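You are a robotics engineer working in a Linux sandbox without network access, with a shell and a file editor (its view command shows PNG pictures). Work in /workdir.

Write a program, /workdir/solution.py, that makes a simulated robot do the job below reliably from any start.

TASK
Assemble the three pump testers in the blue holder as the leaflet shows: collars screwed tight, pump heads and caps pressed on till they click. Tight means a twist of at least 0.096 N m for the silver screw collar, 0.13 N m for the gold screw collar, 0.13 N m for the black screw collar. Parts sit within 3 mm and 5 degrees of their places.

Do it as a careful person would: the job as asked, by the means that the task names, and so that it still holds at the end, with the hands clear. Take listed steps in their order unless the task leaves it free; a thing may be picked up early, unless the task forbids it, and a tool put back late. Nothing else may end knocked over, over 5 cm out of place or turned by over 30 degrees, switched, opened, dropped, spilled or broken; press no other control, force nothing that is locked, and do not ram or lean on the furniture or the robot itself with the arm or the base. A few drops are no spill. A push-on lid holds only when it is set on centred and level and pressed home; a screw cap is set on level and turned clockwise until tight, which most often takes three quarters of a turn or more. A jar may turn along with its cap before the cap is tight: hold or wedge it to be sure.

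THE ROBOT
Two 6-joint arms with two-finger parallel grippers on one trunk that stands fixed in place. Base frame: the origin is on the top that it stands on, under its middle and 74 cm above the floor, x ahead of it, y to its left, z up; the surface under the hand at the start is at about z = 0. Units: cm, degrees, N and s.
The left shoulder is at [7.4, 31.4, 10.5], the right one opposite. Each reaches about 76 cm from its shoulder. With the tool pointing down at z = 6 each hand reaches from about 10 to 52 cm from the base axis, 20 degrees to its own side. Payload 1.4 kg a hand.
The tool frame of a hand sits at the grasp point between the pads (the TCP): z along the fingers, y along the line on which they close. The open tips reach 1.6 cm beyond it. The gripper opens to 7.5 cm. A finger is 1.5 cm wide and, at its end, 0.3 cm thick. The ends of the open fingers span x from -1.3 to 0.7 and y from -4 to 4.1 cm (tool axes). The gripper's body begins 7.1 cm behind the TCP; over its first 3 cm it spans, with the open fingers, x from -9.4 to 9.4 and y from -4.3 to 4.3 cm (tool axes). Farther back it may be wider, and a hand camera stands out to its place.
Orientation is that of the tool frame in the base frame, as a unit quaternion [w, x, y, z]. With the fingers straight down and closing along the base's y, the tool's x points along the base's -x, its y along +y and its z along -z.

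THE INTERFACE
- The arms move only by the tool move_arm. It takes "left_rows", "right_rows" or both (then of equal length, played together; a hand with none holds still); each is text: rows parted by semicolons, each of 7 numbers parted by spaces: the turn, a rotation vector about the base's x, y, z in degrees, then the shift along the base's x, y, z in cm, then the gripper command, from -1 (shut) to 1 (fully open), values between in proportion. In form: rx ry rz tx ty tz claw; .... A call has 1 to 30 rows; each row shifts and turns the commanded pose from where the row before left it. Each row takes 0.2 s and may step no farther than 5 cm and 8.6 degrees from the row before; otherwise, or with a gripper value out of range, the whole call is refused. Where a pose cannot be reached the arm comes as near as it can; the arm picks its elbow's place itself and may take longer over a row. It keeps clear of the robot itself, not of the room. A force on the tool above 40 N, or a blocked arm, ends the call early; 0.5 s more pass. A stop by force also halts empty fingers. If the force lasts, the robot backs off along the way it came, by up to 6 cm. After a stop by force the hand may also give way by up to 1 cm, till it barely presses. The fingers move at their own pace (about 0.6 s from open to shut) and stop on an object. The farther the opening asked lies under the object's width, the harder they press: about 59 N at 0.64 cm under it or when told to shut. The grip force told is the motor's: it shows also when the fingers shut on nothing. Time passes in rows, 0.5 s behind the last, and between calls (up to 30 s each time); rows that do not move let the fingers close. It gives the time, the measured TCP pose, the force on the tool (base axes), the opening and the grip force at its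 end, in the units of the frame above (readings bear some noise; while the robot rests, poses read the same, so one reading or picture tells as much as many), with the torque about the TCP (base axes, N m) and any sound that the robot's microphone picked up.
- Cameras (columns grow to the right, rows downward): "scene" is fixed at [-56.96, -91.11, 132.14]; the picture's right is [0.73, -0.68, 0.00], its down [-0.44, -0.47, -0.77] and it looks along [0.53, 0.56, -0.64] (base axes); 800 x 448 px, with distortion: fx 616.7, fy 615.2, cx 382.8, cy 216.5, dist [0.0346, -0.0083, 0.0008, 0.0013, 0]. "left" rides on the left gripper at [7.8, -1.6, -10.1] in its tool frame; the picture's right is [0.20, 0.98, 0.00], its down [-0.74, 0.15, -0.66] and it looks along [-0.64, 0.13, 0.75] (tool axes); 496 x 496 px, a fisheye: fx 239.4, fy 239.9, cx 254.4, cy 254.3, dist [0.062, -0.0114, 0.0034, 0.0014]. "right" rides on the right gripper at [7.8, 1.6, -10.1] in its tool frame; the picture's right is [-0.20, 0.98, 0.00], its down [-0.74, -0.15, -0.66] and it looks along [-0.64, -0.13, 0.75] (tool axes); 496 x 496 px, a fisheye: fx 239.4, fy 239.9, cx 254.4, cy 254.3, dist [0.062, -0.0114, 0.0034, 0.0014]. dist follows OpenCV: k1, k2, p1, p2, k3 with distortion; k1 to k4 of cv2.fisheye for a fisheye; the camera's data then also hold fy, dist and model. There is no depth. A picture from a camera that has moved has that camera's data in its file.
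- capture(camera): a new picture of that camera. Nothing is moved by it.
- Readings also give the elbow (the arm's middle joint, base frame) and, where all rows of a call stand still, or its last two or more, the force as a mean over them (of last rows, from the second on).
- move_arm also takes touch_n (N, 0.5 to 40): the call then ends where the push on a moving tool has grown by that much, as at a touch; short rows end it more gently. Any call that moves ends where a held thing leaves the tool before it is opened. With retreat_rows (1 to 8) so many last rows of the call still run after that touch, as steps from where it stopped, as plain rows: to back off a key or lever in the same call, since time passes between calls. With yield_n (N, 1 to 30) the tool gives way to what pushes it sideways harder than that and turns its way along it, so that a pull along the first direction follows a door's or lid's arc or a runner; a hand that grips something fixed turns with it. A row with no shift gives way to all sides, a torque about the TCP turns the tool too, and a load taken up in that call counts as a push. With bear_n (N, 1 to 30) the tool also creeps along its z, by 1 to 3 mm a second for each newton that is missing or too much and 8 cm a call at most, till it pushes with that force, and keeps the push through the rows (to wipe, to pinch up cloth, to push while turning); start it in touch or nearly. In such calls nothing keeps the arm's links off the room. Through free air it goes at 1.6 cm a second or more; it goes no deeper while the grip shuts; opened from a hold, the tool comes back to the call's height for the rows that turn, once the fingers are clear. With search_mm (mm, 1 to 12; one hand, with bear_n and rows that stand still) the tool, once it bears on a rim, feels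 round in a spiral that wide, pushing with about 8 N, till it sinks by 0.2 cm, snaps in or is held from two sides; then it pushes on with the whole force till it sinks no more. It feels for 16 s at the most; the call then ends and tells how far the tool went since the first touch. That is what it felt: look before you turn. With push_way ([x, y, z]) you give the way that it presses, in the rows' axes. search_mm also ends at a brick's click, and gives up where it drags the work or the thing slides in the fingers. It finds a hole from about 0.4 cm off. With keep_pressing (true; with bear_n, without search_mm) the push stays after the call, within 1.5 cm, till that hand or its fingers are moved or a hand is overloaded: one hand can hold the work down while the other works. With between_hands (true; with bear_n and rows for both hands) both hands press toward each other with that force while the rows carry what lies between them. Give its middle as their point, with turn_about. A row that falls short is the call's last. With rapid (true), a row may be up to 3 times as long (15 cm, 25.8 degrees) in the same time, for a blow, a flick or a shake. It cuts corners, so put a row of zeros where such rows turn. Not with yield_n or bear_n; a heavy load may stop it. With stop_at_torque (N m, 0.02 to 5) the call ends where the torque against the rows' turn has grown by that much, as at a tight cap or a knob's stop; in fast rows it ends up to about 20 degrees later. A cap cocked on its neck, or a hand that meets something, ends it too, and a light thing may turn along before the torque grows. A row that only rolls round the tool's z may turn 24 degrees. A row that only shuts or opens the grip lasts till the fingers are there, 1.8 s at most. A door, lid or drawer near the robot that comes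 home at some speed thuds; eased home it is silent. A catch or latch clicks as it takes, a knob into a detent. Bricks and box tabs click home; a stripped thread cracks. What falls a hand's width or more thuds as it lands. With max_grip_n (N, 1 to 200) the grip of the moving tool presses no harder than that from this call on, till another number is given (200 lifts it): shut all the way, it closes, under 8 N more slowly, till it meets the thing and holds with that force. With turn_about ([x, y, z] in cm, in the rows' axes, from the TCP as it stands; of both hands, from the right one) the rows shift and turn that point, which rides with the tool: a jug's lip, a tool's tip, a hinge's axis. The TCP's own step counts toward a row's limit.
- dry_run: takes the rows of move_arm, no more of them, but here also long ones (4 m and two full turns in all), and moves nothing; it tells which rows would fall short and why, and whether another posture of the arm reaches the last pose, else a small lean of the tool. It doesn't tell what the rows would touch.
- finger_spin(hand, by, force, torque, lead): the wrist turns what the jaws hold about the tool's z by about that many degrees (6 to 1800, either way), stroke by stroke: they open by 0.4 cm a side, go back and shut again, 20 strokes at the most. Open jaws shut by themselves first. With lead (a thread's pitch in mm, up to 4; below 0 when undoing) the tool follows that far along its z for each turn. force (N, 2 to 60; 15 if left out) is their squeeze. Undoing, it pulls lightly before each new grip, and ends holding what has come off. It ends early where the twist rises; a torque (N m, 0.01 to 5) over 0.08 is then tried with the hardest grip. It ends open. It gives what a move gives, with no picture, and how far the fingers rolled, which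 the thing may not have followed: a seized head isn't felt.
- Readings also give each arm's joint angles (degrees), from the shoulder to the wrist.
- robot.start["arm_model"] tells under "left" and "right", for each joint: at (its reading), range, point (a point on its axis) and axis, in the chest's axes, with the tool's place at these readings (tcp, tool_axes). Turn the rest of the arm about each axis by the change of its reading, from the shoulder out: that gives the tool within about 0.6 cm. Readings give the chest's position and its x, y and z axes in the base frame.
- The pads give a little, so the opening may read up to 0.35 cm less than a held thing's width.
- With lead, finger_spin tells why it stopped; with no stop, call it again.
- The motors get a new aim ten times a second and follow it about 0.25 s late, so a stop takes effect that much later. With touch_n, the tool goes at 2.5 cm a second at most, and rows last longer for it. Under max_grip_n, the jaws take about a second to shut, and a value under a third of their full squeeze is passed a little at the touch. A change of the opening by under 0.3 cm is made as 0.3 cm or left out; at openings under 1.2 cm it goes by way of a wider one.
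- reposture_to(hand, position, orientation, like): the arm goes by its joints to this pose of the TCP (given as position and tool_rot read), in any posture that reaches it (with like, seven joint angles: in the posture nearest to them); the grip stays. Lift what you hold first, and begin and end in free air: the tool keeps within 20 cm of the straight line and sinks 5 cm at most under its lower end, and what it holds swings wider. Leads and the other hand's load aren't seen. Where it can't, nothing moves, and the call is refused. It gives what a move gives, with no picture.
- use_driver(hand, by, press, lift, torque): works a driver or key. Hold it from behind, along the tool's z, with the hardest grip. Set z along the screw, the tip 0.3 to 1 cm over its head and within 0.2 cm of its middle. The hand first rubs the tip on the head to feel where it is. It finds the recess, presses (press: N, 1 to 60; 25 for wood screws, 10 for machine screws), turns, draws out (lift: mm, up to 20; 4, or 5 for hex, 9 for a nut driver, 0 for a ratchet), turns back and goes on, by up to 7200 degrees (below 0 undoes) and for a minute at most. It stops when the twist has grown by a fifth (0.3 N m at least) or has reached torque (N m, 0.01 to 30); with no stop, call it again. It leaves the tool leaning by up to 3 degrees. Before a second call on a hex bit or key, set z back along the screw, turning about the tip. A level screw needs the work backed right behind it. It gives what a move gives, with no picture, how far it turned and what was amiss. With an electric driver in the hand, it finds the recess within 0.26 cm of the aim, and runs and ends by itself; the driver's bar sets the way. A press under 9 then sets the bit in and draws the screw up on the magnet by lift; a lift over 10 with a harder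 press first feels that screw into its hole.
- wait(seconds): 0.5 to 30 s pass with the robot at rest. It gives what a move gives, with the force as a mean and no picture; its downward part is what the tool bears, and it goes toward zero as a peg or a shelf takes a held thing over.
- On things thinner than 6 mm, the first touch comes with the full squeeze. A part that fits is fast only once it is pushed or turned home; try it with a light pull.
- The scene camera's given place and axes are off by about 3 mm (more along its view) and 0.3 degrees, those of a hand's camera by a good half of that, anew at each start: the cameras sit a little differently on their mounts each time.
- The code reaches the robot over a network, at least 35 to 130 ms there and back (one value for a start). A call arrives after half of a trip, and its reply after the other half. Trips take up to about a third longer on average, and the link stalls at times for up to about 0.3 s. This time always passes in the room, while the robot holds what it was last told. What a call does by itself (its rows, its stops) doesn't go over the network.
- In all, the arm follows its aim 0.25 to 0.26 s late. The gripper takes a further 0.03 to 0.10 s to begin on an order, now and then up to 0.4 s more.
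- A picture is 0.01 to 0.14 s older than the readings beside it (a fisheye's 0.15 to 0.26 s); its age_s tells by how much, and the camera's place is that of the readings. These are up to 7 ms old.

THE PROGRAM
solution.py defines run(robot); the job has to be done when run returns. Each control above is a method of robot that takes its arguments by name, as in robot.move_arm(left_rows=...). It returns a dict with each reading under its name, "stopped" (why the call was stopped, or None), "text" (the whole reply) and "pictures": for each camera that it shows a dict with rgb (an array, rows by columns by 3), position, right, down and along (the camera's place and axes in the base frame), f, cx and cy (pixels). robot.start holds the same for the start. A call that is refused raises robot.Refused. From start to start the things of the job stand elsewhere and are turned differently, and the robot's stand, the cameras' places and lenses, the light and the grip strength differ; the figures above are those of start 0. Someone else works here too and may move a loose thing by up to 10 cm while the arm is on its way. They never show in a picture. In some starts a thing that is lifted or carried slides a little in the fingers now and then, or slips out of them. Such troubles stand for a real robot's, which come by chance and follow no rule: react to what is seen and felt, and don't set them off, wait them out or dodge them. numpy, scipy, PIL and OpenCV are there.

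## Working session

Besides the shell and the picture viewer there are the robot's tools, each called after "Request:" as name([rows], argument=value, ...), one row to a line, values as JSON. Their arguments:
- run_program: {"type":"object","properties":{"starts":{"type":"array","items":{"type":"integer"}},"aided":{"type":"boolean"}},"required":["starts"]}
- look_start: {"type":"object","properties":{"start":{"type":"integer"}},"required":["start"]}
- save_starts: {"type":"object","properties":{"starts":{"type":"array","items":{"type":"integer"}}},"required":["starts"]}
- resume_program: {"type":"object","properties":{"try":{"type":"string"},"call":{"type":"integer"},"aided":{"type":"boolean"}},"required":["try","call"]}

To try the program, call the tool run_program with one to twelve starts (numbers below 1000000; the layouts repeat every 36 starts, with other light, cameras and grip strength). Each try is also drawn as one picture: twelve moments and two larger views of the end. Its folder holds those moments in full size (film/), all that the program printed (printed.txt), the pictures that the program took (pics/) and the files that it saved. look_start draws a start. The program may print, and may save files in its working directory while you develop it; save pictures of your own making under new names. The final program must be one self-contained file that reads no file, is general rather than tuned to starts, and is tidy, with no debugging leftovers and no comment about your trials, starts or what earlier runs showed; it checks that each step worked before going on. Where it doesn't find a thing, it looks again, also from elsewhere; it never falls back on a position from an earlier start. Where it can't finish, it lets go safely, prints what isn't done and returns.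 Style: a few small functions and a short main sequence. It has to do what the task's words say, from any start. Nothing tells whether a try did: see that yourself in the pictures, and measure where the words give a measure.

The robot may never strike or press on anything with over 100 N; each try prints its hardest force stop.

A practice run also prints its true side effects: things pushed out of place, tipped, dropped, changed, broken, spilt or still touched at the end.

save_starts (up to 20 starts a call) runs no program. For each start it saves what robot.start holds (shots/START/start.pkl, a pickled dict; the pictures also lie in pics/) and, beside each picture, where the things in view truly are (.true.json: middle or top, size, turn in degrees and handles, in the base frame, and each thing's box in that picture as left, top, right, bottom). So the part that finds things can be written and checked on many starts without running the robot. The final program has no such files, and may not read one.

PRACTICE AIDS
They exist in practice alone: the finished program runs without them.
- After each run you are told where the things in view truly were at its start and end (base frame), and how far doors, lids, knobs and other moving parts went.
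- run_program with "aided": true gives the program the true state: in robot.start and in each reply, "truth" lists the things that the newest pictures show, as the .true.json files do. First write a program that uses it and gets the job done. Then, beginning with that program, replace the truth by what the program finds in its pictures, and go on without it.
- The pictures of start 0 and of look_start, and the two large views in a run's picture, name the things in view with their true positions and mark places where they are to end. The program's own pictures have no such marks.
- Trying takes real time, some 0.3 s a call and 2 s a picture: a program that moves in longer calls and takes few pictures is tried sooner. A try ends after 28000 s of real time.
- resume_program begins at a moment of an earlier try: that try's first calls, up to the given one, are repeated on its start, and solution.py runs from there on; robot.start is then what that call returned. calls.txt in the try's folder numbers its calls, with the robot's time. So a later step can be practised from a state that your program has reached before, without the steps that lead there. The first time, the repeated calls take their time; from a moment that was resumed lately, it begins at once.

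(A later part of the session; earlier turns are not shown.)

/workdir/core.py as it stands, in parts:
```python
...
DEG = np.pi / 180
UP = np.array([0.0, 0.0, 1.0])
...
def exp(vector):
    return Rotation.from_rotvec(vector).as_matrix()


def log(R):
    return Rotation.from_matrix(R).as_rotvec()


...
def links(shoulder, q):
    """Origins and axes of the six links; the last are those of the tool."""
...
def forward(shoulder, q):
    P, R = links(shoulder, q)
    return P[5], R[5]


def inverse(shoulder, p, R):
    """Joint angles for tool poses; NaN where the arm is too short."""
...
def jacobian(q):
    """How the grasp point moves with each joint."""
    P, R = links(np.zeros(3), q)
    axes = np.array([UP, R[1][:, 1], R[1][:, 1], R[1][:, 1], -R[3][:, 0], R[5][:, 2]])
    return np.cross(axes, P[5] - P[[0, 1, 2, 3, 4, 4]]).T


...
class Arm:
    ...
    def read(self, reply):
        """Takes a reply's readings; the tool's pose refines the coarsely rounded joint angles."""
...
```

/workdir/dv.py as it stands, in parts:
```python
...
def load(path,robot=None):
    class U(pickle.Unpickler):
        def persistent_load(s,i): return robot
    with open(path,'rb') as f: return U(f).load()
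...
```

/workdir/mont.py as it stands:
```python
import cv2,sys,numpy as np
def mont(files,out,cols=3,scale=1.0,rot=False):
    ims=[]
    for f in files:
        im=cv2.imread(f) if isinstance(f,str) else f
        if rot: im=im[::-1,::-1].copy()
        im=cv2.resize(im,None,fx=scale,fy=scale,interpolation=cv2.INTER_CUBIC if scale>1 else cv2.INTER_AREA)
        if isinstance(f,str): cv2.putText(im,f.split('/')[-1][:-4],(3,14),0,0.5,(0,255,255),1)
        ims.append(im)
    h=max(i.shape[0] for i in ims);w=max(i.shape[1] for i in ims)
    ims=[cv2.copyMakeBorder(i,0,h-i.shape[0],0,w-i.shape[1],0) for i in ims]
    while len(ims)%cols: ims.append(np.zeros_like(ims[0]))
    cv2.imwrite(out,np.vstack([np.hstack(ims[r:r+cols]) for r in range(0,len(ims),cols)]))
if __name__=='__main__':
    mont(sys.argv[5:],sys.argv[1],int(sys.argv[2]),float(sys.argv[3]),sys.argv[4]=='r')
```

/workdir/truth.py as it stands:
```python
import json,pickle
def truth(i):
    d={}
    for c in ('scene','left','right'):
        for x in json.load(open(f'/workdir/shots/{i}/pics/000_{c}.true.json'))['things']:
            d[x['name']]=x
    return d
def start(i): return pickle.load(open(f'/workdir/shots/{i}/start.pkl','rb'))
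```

```bash
cd /workdir; head -42 runs/008_start8/printed.txt; python3 -c "
import pickle
L=pickle.load(open('runs/008_start8/log.pkl','rb'))
for e in L:
    if e['n']==184: print(e['r']['text'], e['r'].keys())
"
```

```text
serum bottle right 14.999999999999998 180.0 0.794537173419275
hover [111] p [ 23.5  -29.93  11.06] err [-0.14  0.04  0.29] rot [-0.64  0.21  0.54] aim-m [ 0.14 -0.07 -0.28] F [0.6 0.5 1.2] M [-0.03  0.09  0.  ] w 4.58 0.1
settled [117] p [ 23.64 -30.    10.78] err [-0.   -0.03  0.01] rot [-0.05  0.02 -0.31] aim-m [ 0.14 -0.11 -0.37] F [-1.2  0.7  1.1] M [-0.02  0.08  0.02] w 4.58 0.1
   snap serum bottle over 119 [23.7, -30.2, 4.1] 106.0 0 [0.0, 8.2] 
down [120] p [ 23.68 -29.97   6.46] err [ 0.05  0.01 -0.01] rot [-0.08 -0.12 -0.05] aim-m [-0.04 -0.12 -0.37] F [-0.8 -0.4  2.1] M [-0.02  0.04 -0.04] w 4.58 0.0
settled [124] p [ 23.65 -29.98   6.14] err [ 0.02 -0.01 -0.02] rot [-0.07  0.04 -0.02] aim-m [ 0.06 -0.06  0.17] F [ 0.2  0.1 -0.6] M [-0.03  0.   -0.05] w 4.58 0.1
   snap serum bottle at 126 [23.7, -30.2, 4.1] 106.0 0 [0.0, 8.2] 
gripped [127] p [ 23.66 -30.01   6.17] err [ 0.02 -0.03  0.01] rot [-0.07  0.02  0.19] aim-m [ 0.05 -0.04  0.14] F [0.6 1.  0.4] M [-0.05 -0.03 -0.03] w 2.97 17.8
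   snap serum bottle gripped 129 [23.7, -30.3, 4.1] 106.0 1 [0.0, 8.3] 
lifted [130] p [ 23.57 -30.21   9.07] err [-0.1  -0.21 -0.11] rot [-0.04  0.37 -0.13] aim-m [0.17 0.13 0.49] F [ 0.3  0.1 -3.6] M [-0.07 -0.05 -0.05] w 2.97 17.7
   snap serum bottle lifted 132 [23.5, -30.5, 5.1] 106.0 0 [0.9, 9.2] 
   believed [ 23.59 -30.41   2.91]
hover [133] p [31.56  6.38 11.24] err [ 0.13 -0.12  0.76] rot [ 0.7  -0.69 -0.09] aim-m [-0.13  0.13 -0.79] F [-3.6 -7.6 -3.9] M [ 0.06 -0.04  0.05] w 2.94 17.0
settled [139] p [31.45  6.45 10.98] err [ 0.03 -0.05  1.1 ] rot [ 1.1  -0.72  0.04] aim-m [ 0.03  0.12 -3.52] F [-2.9 -4.8  9.7] M [ 0.   -0.04  0.06] w 2.94 17.5
   snap serum bottle hover 141 [31.8, 6.4, 7.2] 180.0 3 [3.1, 11.4] 
z2.8 [142] p [31.32  6.5  10.91] err [-0.1  -0.    1.63] rot [ 1.39 -1.2  -0.02] aim-m [-0.08  0.19 -4.07] F [-1.8 -4.1 12.5] M [-0.08 -0.08  0.01] w 2.94 18.1
z2.2 [143] p [31.5   6.37 10.84] err [ 0.07 -0.13  2.16] rot [ 1.76 -1.53  0.19] aim-m [ 0.11 -0.08 -4.62] F [-3.5 -3.6 13.9] M [-0.18 -0.07 -0.05] w 2.94 18.2
z1.2 [144] p [30.78  6.49 10.07] err [-0.64 -0.01  2.39] rot [2.15 0.05 0.33] aim-m [ 0.58 -0.01 -4.83] F [-3.  -4.  15.6] M [-0.25 -0.06  0.05] w 2.97 19.9
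z0.3 [145] p [29.93  6.38  9.5 ] err [-1.49 -0.12  2.72] rot [2.11 1.14 1.68] aim-m [ 1.73 -0.29 -5.15] F [-7.2 -3.1 16.7] M [-0.37 -0.17 -0.12] w 2.97 20.6
z0 [146] p [28.46  6.2   8.09] err [-2.96 -0.3   1.62] rot [0.8  5.   1.09] aim-m [ 3.21 -0.03 -3.95] F [-7.  -1.4 13.7] M [-0.36 -0.06 -0.05] w 2.97 19.5
   snap serum bottle in 148 [29.7, 6.5, 5.6] 180.0 45 [1.6, 9.6] 
released [149] p [30.96  6.08  4.74] aim-m [ 0.64  0.1  -0.58] F [-3.7 -3.9  4.2] M [0.07 0.06 0.03] w 4.58 0.1
up [150] p [30.98  6.33  8.89] aim-m [ 0.07 -0.21  0.37] F [-3.1 -4.7 -2. ] M [0.05 0.01 0.01] w 4.58 0.1
   snap serum bottle done 152 [28.8, 6.6, 4.7] 0.0 90 [3.2, 6.2] 
foundation bottle right 14.999999999999998 180.0 1.0
hover [153] p [ 23.9  -15.13  11.76] err [-0.29  0.17 -0.01] rot [-0.4   0.76  0.53] aim-m [ 0.31 -0.18  0.03] F [1.7 2.4 3.4] M [-0.09  0.11  0.04] w 5.08 0.1
settled [159] p [ 24.22 -15.33  11.78] err [ 0.03 -0.03  0.01] rot [ 0.04 -0.02 -0.19] aim-m [ 0.27 -0.02 -0.04] F [-2.1 -0.1 -1.2] M [-0.01 -0.02 -0.03] w 5.08 0.1
   snap foundation bottle over 161 [24.4, -15.4, 4.6] 154.0 0 [0.0, 9.2] 
down [162] p [ 24.13 -15.39   7.39] err [-0.06 -0.09 -0.08] rot [-0.47  0.38  0.21] aim-m [ 0.   -0.03 -0.42] F [-0.8  0.5  1.6] M [-0.03  0.04 -0.01] w 5.08 0.1
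settled [166] p [ 24.17 -15.3    7.17] err [-0.02 -0.   -0.  ] rot [-0.13 -0.    0.32] aim-m [ 0.25  0.04 -0.01] F [ 0.7 -1.3 -1.6] M [0.01 0.01 0.01] w 5.08 0.0
   snap foundation bottle at 168 [24.4, -15.4, 4.6] 154.0 0 [0.0, 9.2] 
gripped [169] p [ 24.21 -15.32   7.17] err [ 0.01 -0.02  0.01] rot [-0.04  0.01  0.08] aim-m [ 0.21  0.06 -0.02] F [-0.3 -0.4 -0.4] M [ 0.01  0.01 -0.02] w 3.5 18.0
   snap foundation bottle gripped 171 [24.4, -15.5, 4.6] 154.0 1 [0.0, 9.2] 
lifted [172] p [ 24.29 -15.27   9.85] err [ 0.09  0.05 -0.32] rot [-0.28  0.33  0.12] aim-m [ 0.18 -0.05  0.77] F [ 1.1 -0.1 -2.7] M [ 0.05 -0.06  0.02] w 3.5 18.1
   snap foundation bottle lifted 174 [24.4, -15.4, 7.3] 154.0 0 [2.7, 11.9] 
   believed [ 24.44 -15.4    2.68]
hover [175] p [31.33 -2.45 11.3 ] err [-0.06 -0.45 -0.18] rot [-0.87  0.27 -0.72] aim-m [0.06 0.46 0.21] F [-2.9 -2.8 -3. ] M [-0.03  0.03 -0.04] w 3.5 18.0
settled [181] p [31.41 -2.06 10.77] err [ 0.02 -0.06 -0.1 ] rot [-0.15  0.07  0.08] aim-m [0.12 0.25 0.98] F [ 2.3  0.2 -2.2] M [ 0.04 -0.01 -0.02] w 3.5 17.8
   snap foundation bottle hover 183 [31.6, -2.1, 8.2] 180.0 0 [3.6, 12.8] 
  [184 268.2s] {'bear_n': 6, 'search_mm': 4, 'push_way': [0, 0, -1]} the right tool went since the first touch: [0.08, -0.06, 0.01] | stopped: None
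search [184] p [31.54 -2.21  7.61] err [ 0.15 -0.21  0.13] rot [ 1.67 -0.83  1.03] aim-m [-0.04  0.4   4.09] F [0.2 1.9 6.9] M [-0.28  0.02 -0.05] w 3.5 17.6
zero [185] p [31.54 -2.21  7.61] err [ 0.15 -0.21  0.13] rot [ 1.67 -0.83  1.03] aim-m [-0.04  0.4   4.09] F [-0.2  2.4  8. ] M [-0.28  0.03 -0.09] w 3.5 17.8
clock: 268.2
left_position: [18.74, 48.39, 22.54]
left_tool_rot: [0.365, -0.418, 0.808, 0.196]
left_contact_force: [0.1, -0.4, 0.0]
left_mean force: [0.28, 0.04, 0.28]
left_moment: [0.0, -0.02, 0.01]
left_width: 7.49
left_finger_force: 0.1
left_joint angles: [-54.8, -41.3, 0.0, 118.5, 53.9, 90.5, -0.4]
left_elbow: [-2.89, 17.41, 30.31]
right_position: [30.86, -0.98, 8.41]
right_tool_rot: [0.154, -0.009, 0.987, 0.055]
right_contact_force: [0.2, 1.9, 6.9]
right_mean force: [-0.66, 0.01, 6.48]
right_moment: [-0.28, 0.02, -0.05]
right_width: 3.5
right_finger_force: 17.6
right_joint angles: [48.5, 15.7, 0.0, 95.7, 51.9, 98.7, 46.2]
right_elbow: [12.1, -23.11, 35.91]
right joints allow a turn about the tool's z of: [70.0, -170.0]
the right tool went since the first touch: [0.08, -0.06, 0.01]
chest position: [-0.0, 0.01, 10.49]
chest axes: [[1.0, 0.0, 0.0001], [0.0, 1.0, 0.0], [-0.0001, 0.0, 1.0]] dict_keys(['stopped', 'text', 'clock', 'left_position', 'left_tool_rot', 'left_contact_force', 'left_mean force', 'left_moment', 'left_width', 'left_finger_force', 'left_joint angles', 'left_elbow', 'right_position', 'right_tool_rot', 'right_contact_force', 'right_mean force', 'right_moment', 'right_width', 'right_finger_force', 'right_joint angles', 'right_elbow', "right joints allow a turn about the tool's z of", 'the right tool went since the first touch', 'chest position', 'chest axes', 'truth'])
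```

View /workdir/runs/008_start8/film.png

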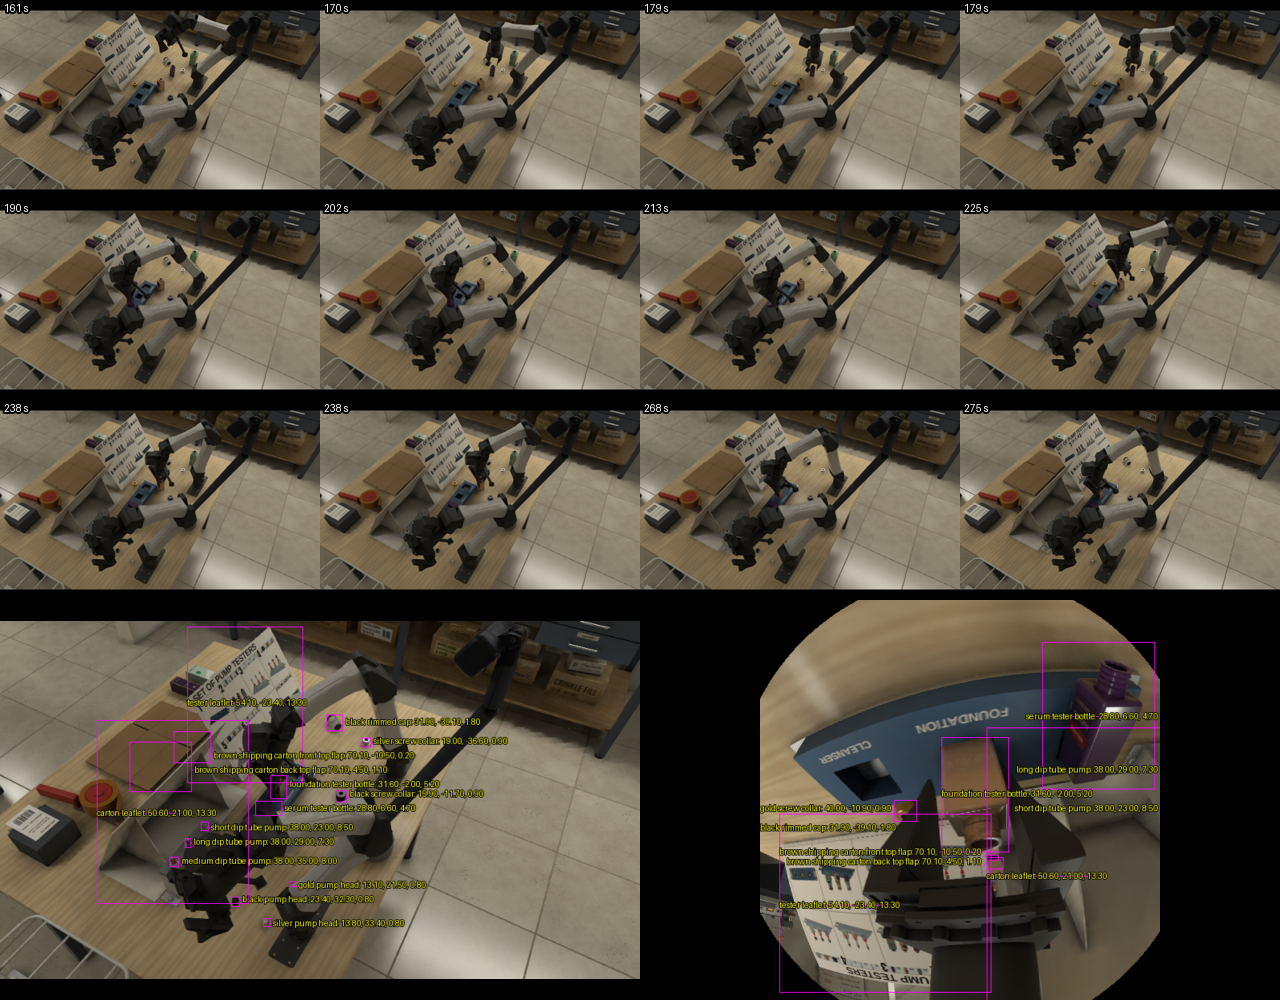

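```bash
cd /workdir; cat > u12.py <<'EOF'
import pickle,dv
from core import *
from fake import Fake
np.set_printoptions(linewidth=200,suppress=True,precision=2)
def J6(q):
    P,R=links(np.zeros(3),q); axes=np.array([UP,R[1][:,1],R[1][:,1],R[1][:,1],-R[3][:,0],R[5][:,2]])
    return np.vstack([jacobian(q)/100,axes.T])
cell=dv.load('cell8.pkl'); arm=cell.arms[1]; p,R=forward(arm.nominal,arm.aim)
D=[];T=[]
for e in pickle.load(open('runs/008_start8/log.pkl','rb')):
    if e['n']>=184: break
    if e['name']=='capture': continue
    for row in e['args'].get('right_rows','0 0 0 0 0 0 0').split(';'):
        v=np.array(row.split(),float); p=p+v[3:6]; R=exp(v[:3]*DEG)@R
    arm.read(e['r']); d=(inverse(arm.nominal,p,R)-arm.motors)/DEG; tau=J6(arm.motors).T@np.r_[arm.force,arm.moment]
    print(e['n'],e['name'][:4],d,tau,e['r'].get('right_mean force',''),e['r']['clock']); D.append(d);T.append(tau)
D=np.array(D);T=np.array(T)
for j in range(6):
    k=np.polyfit(D[:,j],T[:,j],1); print(j,k,(T[:,j]-np.polyval(k,D[:,j])).std())
EOF
python3 u12.py
```

```text
111 move [-0.86  0.05  0.64 -0.97 -0.67 -0.27] [ 0.09 -0.09 -0.37 -0.08 -0.06  0.01]  167.0
112 move [-0.75  0.06  0.73 -1.1  -0.47 -0.57] [-0.01 -0.06 -0.07  0.11  0.1  -0.05]  167.8
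113 move [-0.6   0.08  0.86 -1.12 -0.07 -0.63] [ 0.18 -0.13 -0.57 -0.29 -0.21  0.09]  168.6
114 move [-0.14  0.45  0.59 -0.39 -0.35 -0.39] [-0.02 -0.32 -0.82 -0.33  0.05  0.03]  169.4
115 move [-0.52 -0.15 -0.53 -0.8   0.2  -0.7 ] [ 0.07  0.33  0.75  0.37 -0.11 -0.01]  170.2
116 move [-0.22 -0.05  0.35  0.22 -0.3  -0.58] [-0.12  0.12  0.43  0.09  0.1   0.03]  171.0
117 move [-0.48  0.41  0.62 -0.88 -0.12  0.13] [ 0.14 -0.1   0.05  0.35 -0.1  -0.08]  171.8
118 wait [-0.47  0.43  0.57 -0.87 -0.12  0.13] [-0.09 -0.28 -0.51  0.02  0.11 -0.04] [-0.28, 0.5, 1.36] 172.9
120 move [-0.47  0.41  0.6  -0.77 -0.15 -0.75] [-0.11 -0.26 -0.32  0.18  0.09 -0.  ]  174.6
121 move [-0.32  0.38  0.3  -0.52 -0.19 -0.64] [ 0.23 -0.17 -0.44 -0.08 -0.29  0.08]  175.5
122 move [-0.49 -0.07 -0.58  0.37  0.05 -0.53] [-0.34 -0.04 -0.16 -0.1   0.3  -0.05]  176.4
123 move [-0.36 -0.27 -0.14  0.34 -0.27 -0.72] [ 0.2   0.25  0.82  0.32 -0.16 -0.01]  177.2
124 move [-0.47 -0.38 -0.14 -0.04 -0.34 -0.78] [-0.03  0.09  0.11 -0.03  0.02  0.05]  178.1
125 wait [-0.47 -0.31 -0.14 -0.09 -0.34 -0.79] [-0.15  0.15  0.36  0.1   0.13  0.01] [0.28, 0.24, -1.3] 179.2
127 move [-0.39 -0.32 -0.1  -0.03 -0.33 -0.49] [ 0.15 -0.12 -0.3  -0.18 -0.12  0.07] [0.42, 0.25, -0.69] 182.1
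128 wait [-0.39 -0.33 -0.1  -0.02 -0.33 -0.49] [ 0.09 -0.04 -0.21 -0.14 -0.12  0.05] [0.81, 0.27, -0.14] 183.2
130 move [ 0.28 -0.5  -0.76  0.41 -0.15  0.27] [-0.03  0.5   0.86 -0.04  0.07  0.05]  185.2
131 wait [ 0.28 -0.52 -0.71  0.4  -0.15  0.27] [-0.09  0.37  0.57 -0.11  0.16 -0.02] [0.3, -0.25, -2.43] 186.3
133 move [ 0.16  0.99  0.11 -0.11 -0.18  0.11] [-0.47  1.47  2.73  2.09  0.2  -0.38]  190.2
134 move [-0.17  1.21  1.94 -1.91 -0.44  0.14] [-0.11 -3.72 -3.06 -0.89  0.16  0.02]  190.9
135 move [ 0.09  2.64  2.26 -2.23 -0.12 -0.11] [ 0.19 -2.95 -0.82  1.16  0.08 -0.2 ]  191.9
136 move [ 0.19  3.41  2.22 -2.2   0.16  0.35] [ 0.16 -4.36 -2.08  0.62 -0.   -0.11]  192.7
137 move [ 0.3   3.4   2.22 -2.2   0.26  0.55] [-0.18 -3.82 -1.26  1.14  0.11 -0.19]  193.5
138 move [ 0.32  3.33  2.33 -2.3   0.27  0.66] [ 0.16 -3.66 -1.05  1.24 -0.01 -0.25]  194.3
139 move [ 0.05  3.33  2.32 -2.32  0.09  0.77] [-0.03 -4.28 -1.64  0.98  0.01 -0.23]  195.2
140 wait [ 0.06  3.33  2.33 -2.3   0.09  0.77] [ 0.04 -4.13 -1.45  1.17  0.05 -0.22] [-2.56, -3.98, 9.9] 196.3
142 move [ 0.1   3.87  2.65 -2.75 -0.21  0.58] [-0.31 -5.41 -2.66  0.61  0.18 -0.16]  198.8
143 move [-0.3   4.46  2.89 -2.98 -0.39 -0.48] [ 0.38 -5.93 -2.89  0.73 -0.05 -0.1 ]  201.8
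144 move [-0.24  4.69  3.09 -4.03  1.1   0.68] [ 0.23 -6.52 -3.25  0.78 -0.02 -0.21]  205.4
145 move [-1.1   5.58  2.48 -4.79  2.49 -0.17] [ 1.88 -6.82 -3.1   1.19 -0.58 -0.03]  209.3
146 move [-1.64  4.5   1.65 -6.34  4.87 -0.02] [ 2.28 -5.3  -2.3   1.17 -0.9  -0.02]  213.5
147 wait [-1.64  4.51  1.63 -6.27  4.87 -0.01] [ 2.23 -5.1  -2.16  1.18 -0.82 -0.04] [-6.63, -0.86, 14.52] 214.6
149 move [-0.19  1.28 -0.77 -0.46  1.09 -0.02] [ 0.47 -1.55  0.23  1.17 -0.29 -0.17] [-2.28, -1.29, 4.14] 215.9
150 move [-0.2  -0.36 -0.26  0.58  0.07  0.09] [ 0.04  0.86  1.79  1.39 -0.03 -0.21]  217.5
151 wait [-0.18 -0.35 -0.24  0.59  0.06  0.09] [-0.16  1.06  1.46  0.89  0.05 -0.14] [-1.41, -2.89, -1.72] 218.6
153 move [-0.67 -0.57  0.44 -0.75  0.2  -0.16] [ 0.18 -0.54 -1.48 -0.64 -0.14  0.07]  221.6
154 move [-0.46 -0.48  0.55 -1.01  0.29 -0.65] [ 0.19 -0.14 -1.02 -0.69 -0.23  0.17]  222.4
155 move [-0.21  0.05 -0.62  0.12  0.17  0.11] [ 0.35  0.43  1.31  0.63 -0.2  -0.05]  223.4
156 move [-0.06  0.73 -0.14 -0.51  0.3  -0.63] [-0.01  0.08  0.88  0.8  -0.   -0.1 ]  224.3
157 move [-0.5  -0.43 -0.58  0.07  0.   -0.12] [-0.02 -0.08 -0.79 -0.69  0.01  0.09]  225.1
158 move [-0.67 -0.42  0.04 -0.33 -0.22 -0.16] [-0.06  0.43  0.73  0.21  0.07 -0.09]  225.9
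159 move [-0.55  0.2  -0.02 -0.52 -0.21 -0.7 ] [ 0.28  0.22  0.72  0.43 -0.19 -0.02]  226.7
160 wait [-0.55  0.2  -0.02 -0.52 -0.21 -0.7 ] [ 0.08 -0.02  0.02  0.02 -0.06  0.02] [-0.98, -0.12, -0.29] 227.8
162 move [-0.07  0.37  0.66 -0.81 -0.03 -0.2 ] [ 0.2  -0.29 -0.31  0.08 -0.16  0.01]  229.5
163 move [-0.36 -0.47  0.46 -0.72 -0.32 -0.03] [ 0.13  0.02 -0.81 -0.7  -0.05  0.09]  230.3
164 move [-0.36 -0.03 -0.57 -0.93 -0.44 -0.1 ] [-0.05  0.45  0.94  0.45  0.06 -0.12]  231.2
165 move [ 0.01 -0.42 -0.05 -0.94 -0.13 -0.07] [ 0.04  0.3   0.21 -0.09 -0.04  0.09]  232.0
166 move [-0.17  0.12 -0.04 -0.45  0.23  0.13] [-0.33  0.36  0.53  0.12  0.24 -0.05]  232.8
167 wait [-0.17  0.12 -0.04 -0.45  0.23  0.13] [-0.11  0.25  0.54  0.25  0.05 -0.06] [0.1, -0.75, -0.66] 233.9
169 move [-0.02  0.13 -0.03 -0.44  0.29  0.03] [-0.04  0.1   0.25  0.13  0.01 -0.  ] [-0.07, -0.02, -0.16] 236.5
170 wait [-0.02  0.13 -0.03 -0.44  0.29  0.03] [ 0.24  0.23  0.44  0.17 -0.17 -0.01] [-0.33, 0.04, 0.09] 237.6
172 move [-0.3  -1.08 -0.8   0.57  0.07 -0.09] [-0.17  0.51  0.47 -0.2   0.15  0.  ]  239.2
173 wait [-0.3  -1.07 -0.8   0.57  0.07 -0.09] [-0.24  0.67  0.99  0.08  0.2  -0.01] [0.03, 0.14, -3.5] 240.3
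175 move [ 0.22  0.04 -0.42 -0.55 -0.44 -0.44] [ 0.11  1.06  1.84  1.11 -0.04 -0.1 ]  242.5
176 move [ 0.06  0.08  0.52 -0.68 -0.48 -0.43] [ 0.14 -0.15 -1.02 -0.85 -0.04  0.21]  243.3
177 move [ 0.23 -0.53  0.11  0.13 -0.5   0.09] [-0.08  0.51  0.53  0.13  0.07 -0.09]  244.1
178 move [ 0.15 -0.65  0.46 -0.19 -0.18 -0.11] [ 0.06  0.05 -0.32 -0.34 -0.03  0.05]  244.9
179 move [-0.21 -0.72 -0.39  0.2  -0.08 -0.11] [ 0.16  0.42 -0.07 -0.38 -0.05  0.07]  245.8
180 move [ 0.17 -0.11 -0.85 -0.08 -0.07 -0.11] [-0.06  0.94  1.31  0.63  0.06 -0.12]  246.6
181 move [ 0.04 -0.8  -0.98  0.28 -0.15 -0.01] [-0.64  0.78  0.19 -0.37  0.27  0.03]  247.4
182 wait [ 0.01 -0.8  -0.97  0.29 -0.18 -0.01] [ 0.07  0.6   0.41 -0.02 -0.02  0.01] [0.31, 0.13, -2.35] 248.5
0 [-0.85 -0.1 ] 0.363912428421579
1 [-1.21 -0.02] 0.6380826827595046
2 [-0.96  0.18] 0.721623419727215
3 [-0.18  0.11] 0.5682962908689084
4 [-0.17 -0.01] 0.13267609615490328
5 [-0.15 -0.06] 0.08950124458503363
```

```bash
cd /workdir; ls runs/008_start8/pics/*.png | tr '\n' ' '; python3 mont.py v/a.png 4 0.8 r $(ls runs/008_start8/pics/*_right.png | tail -14 | sed -n '1,5p;8,13p')
```

```text
runs/008_start8/pics/135_right.png runs/008_start8/pics/145_right.png runs/008_start8/pics/153_right.png runs/008_start8/pics/156_right.png runs/008_start8/pics/159_right.png runs/008_start8/pics/169_right.png runs/008_start8/pics/178_right.png runs/008_start8/pics/182_right.png runs/008_start8/pics/192_right.png runs/008_start8/pics/199_right.png runs/008_start8/pics/203_right.png runs/008_start8/pics/206_right.png runs/008_start8/pics/215_right.png runs/008_start8/pics/220_right.png runs/008_start8/pics/224_right.png 
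```

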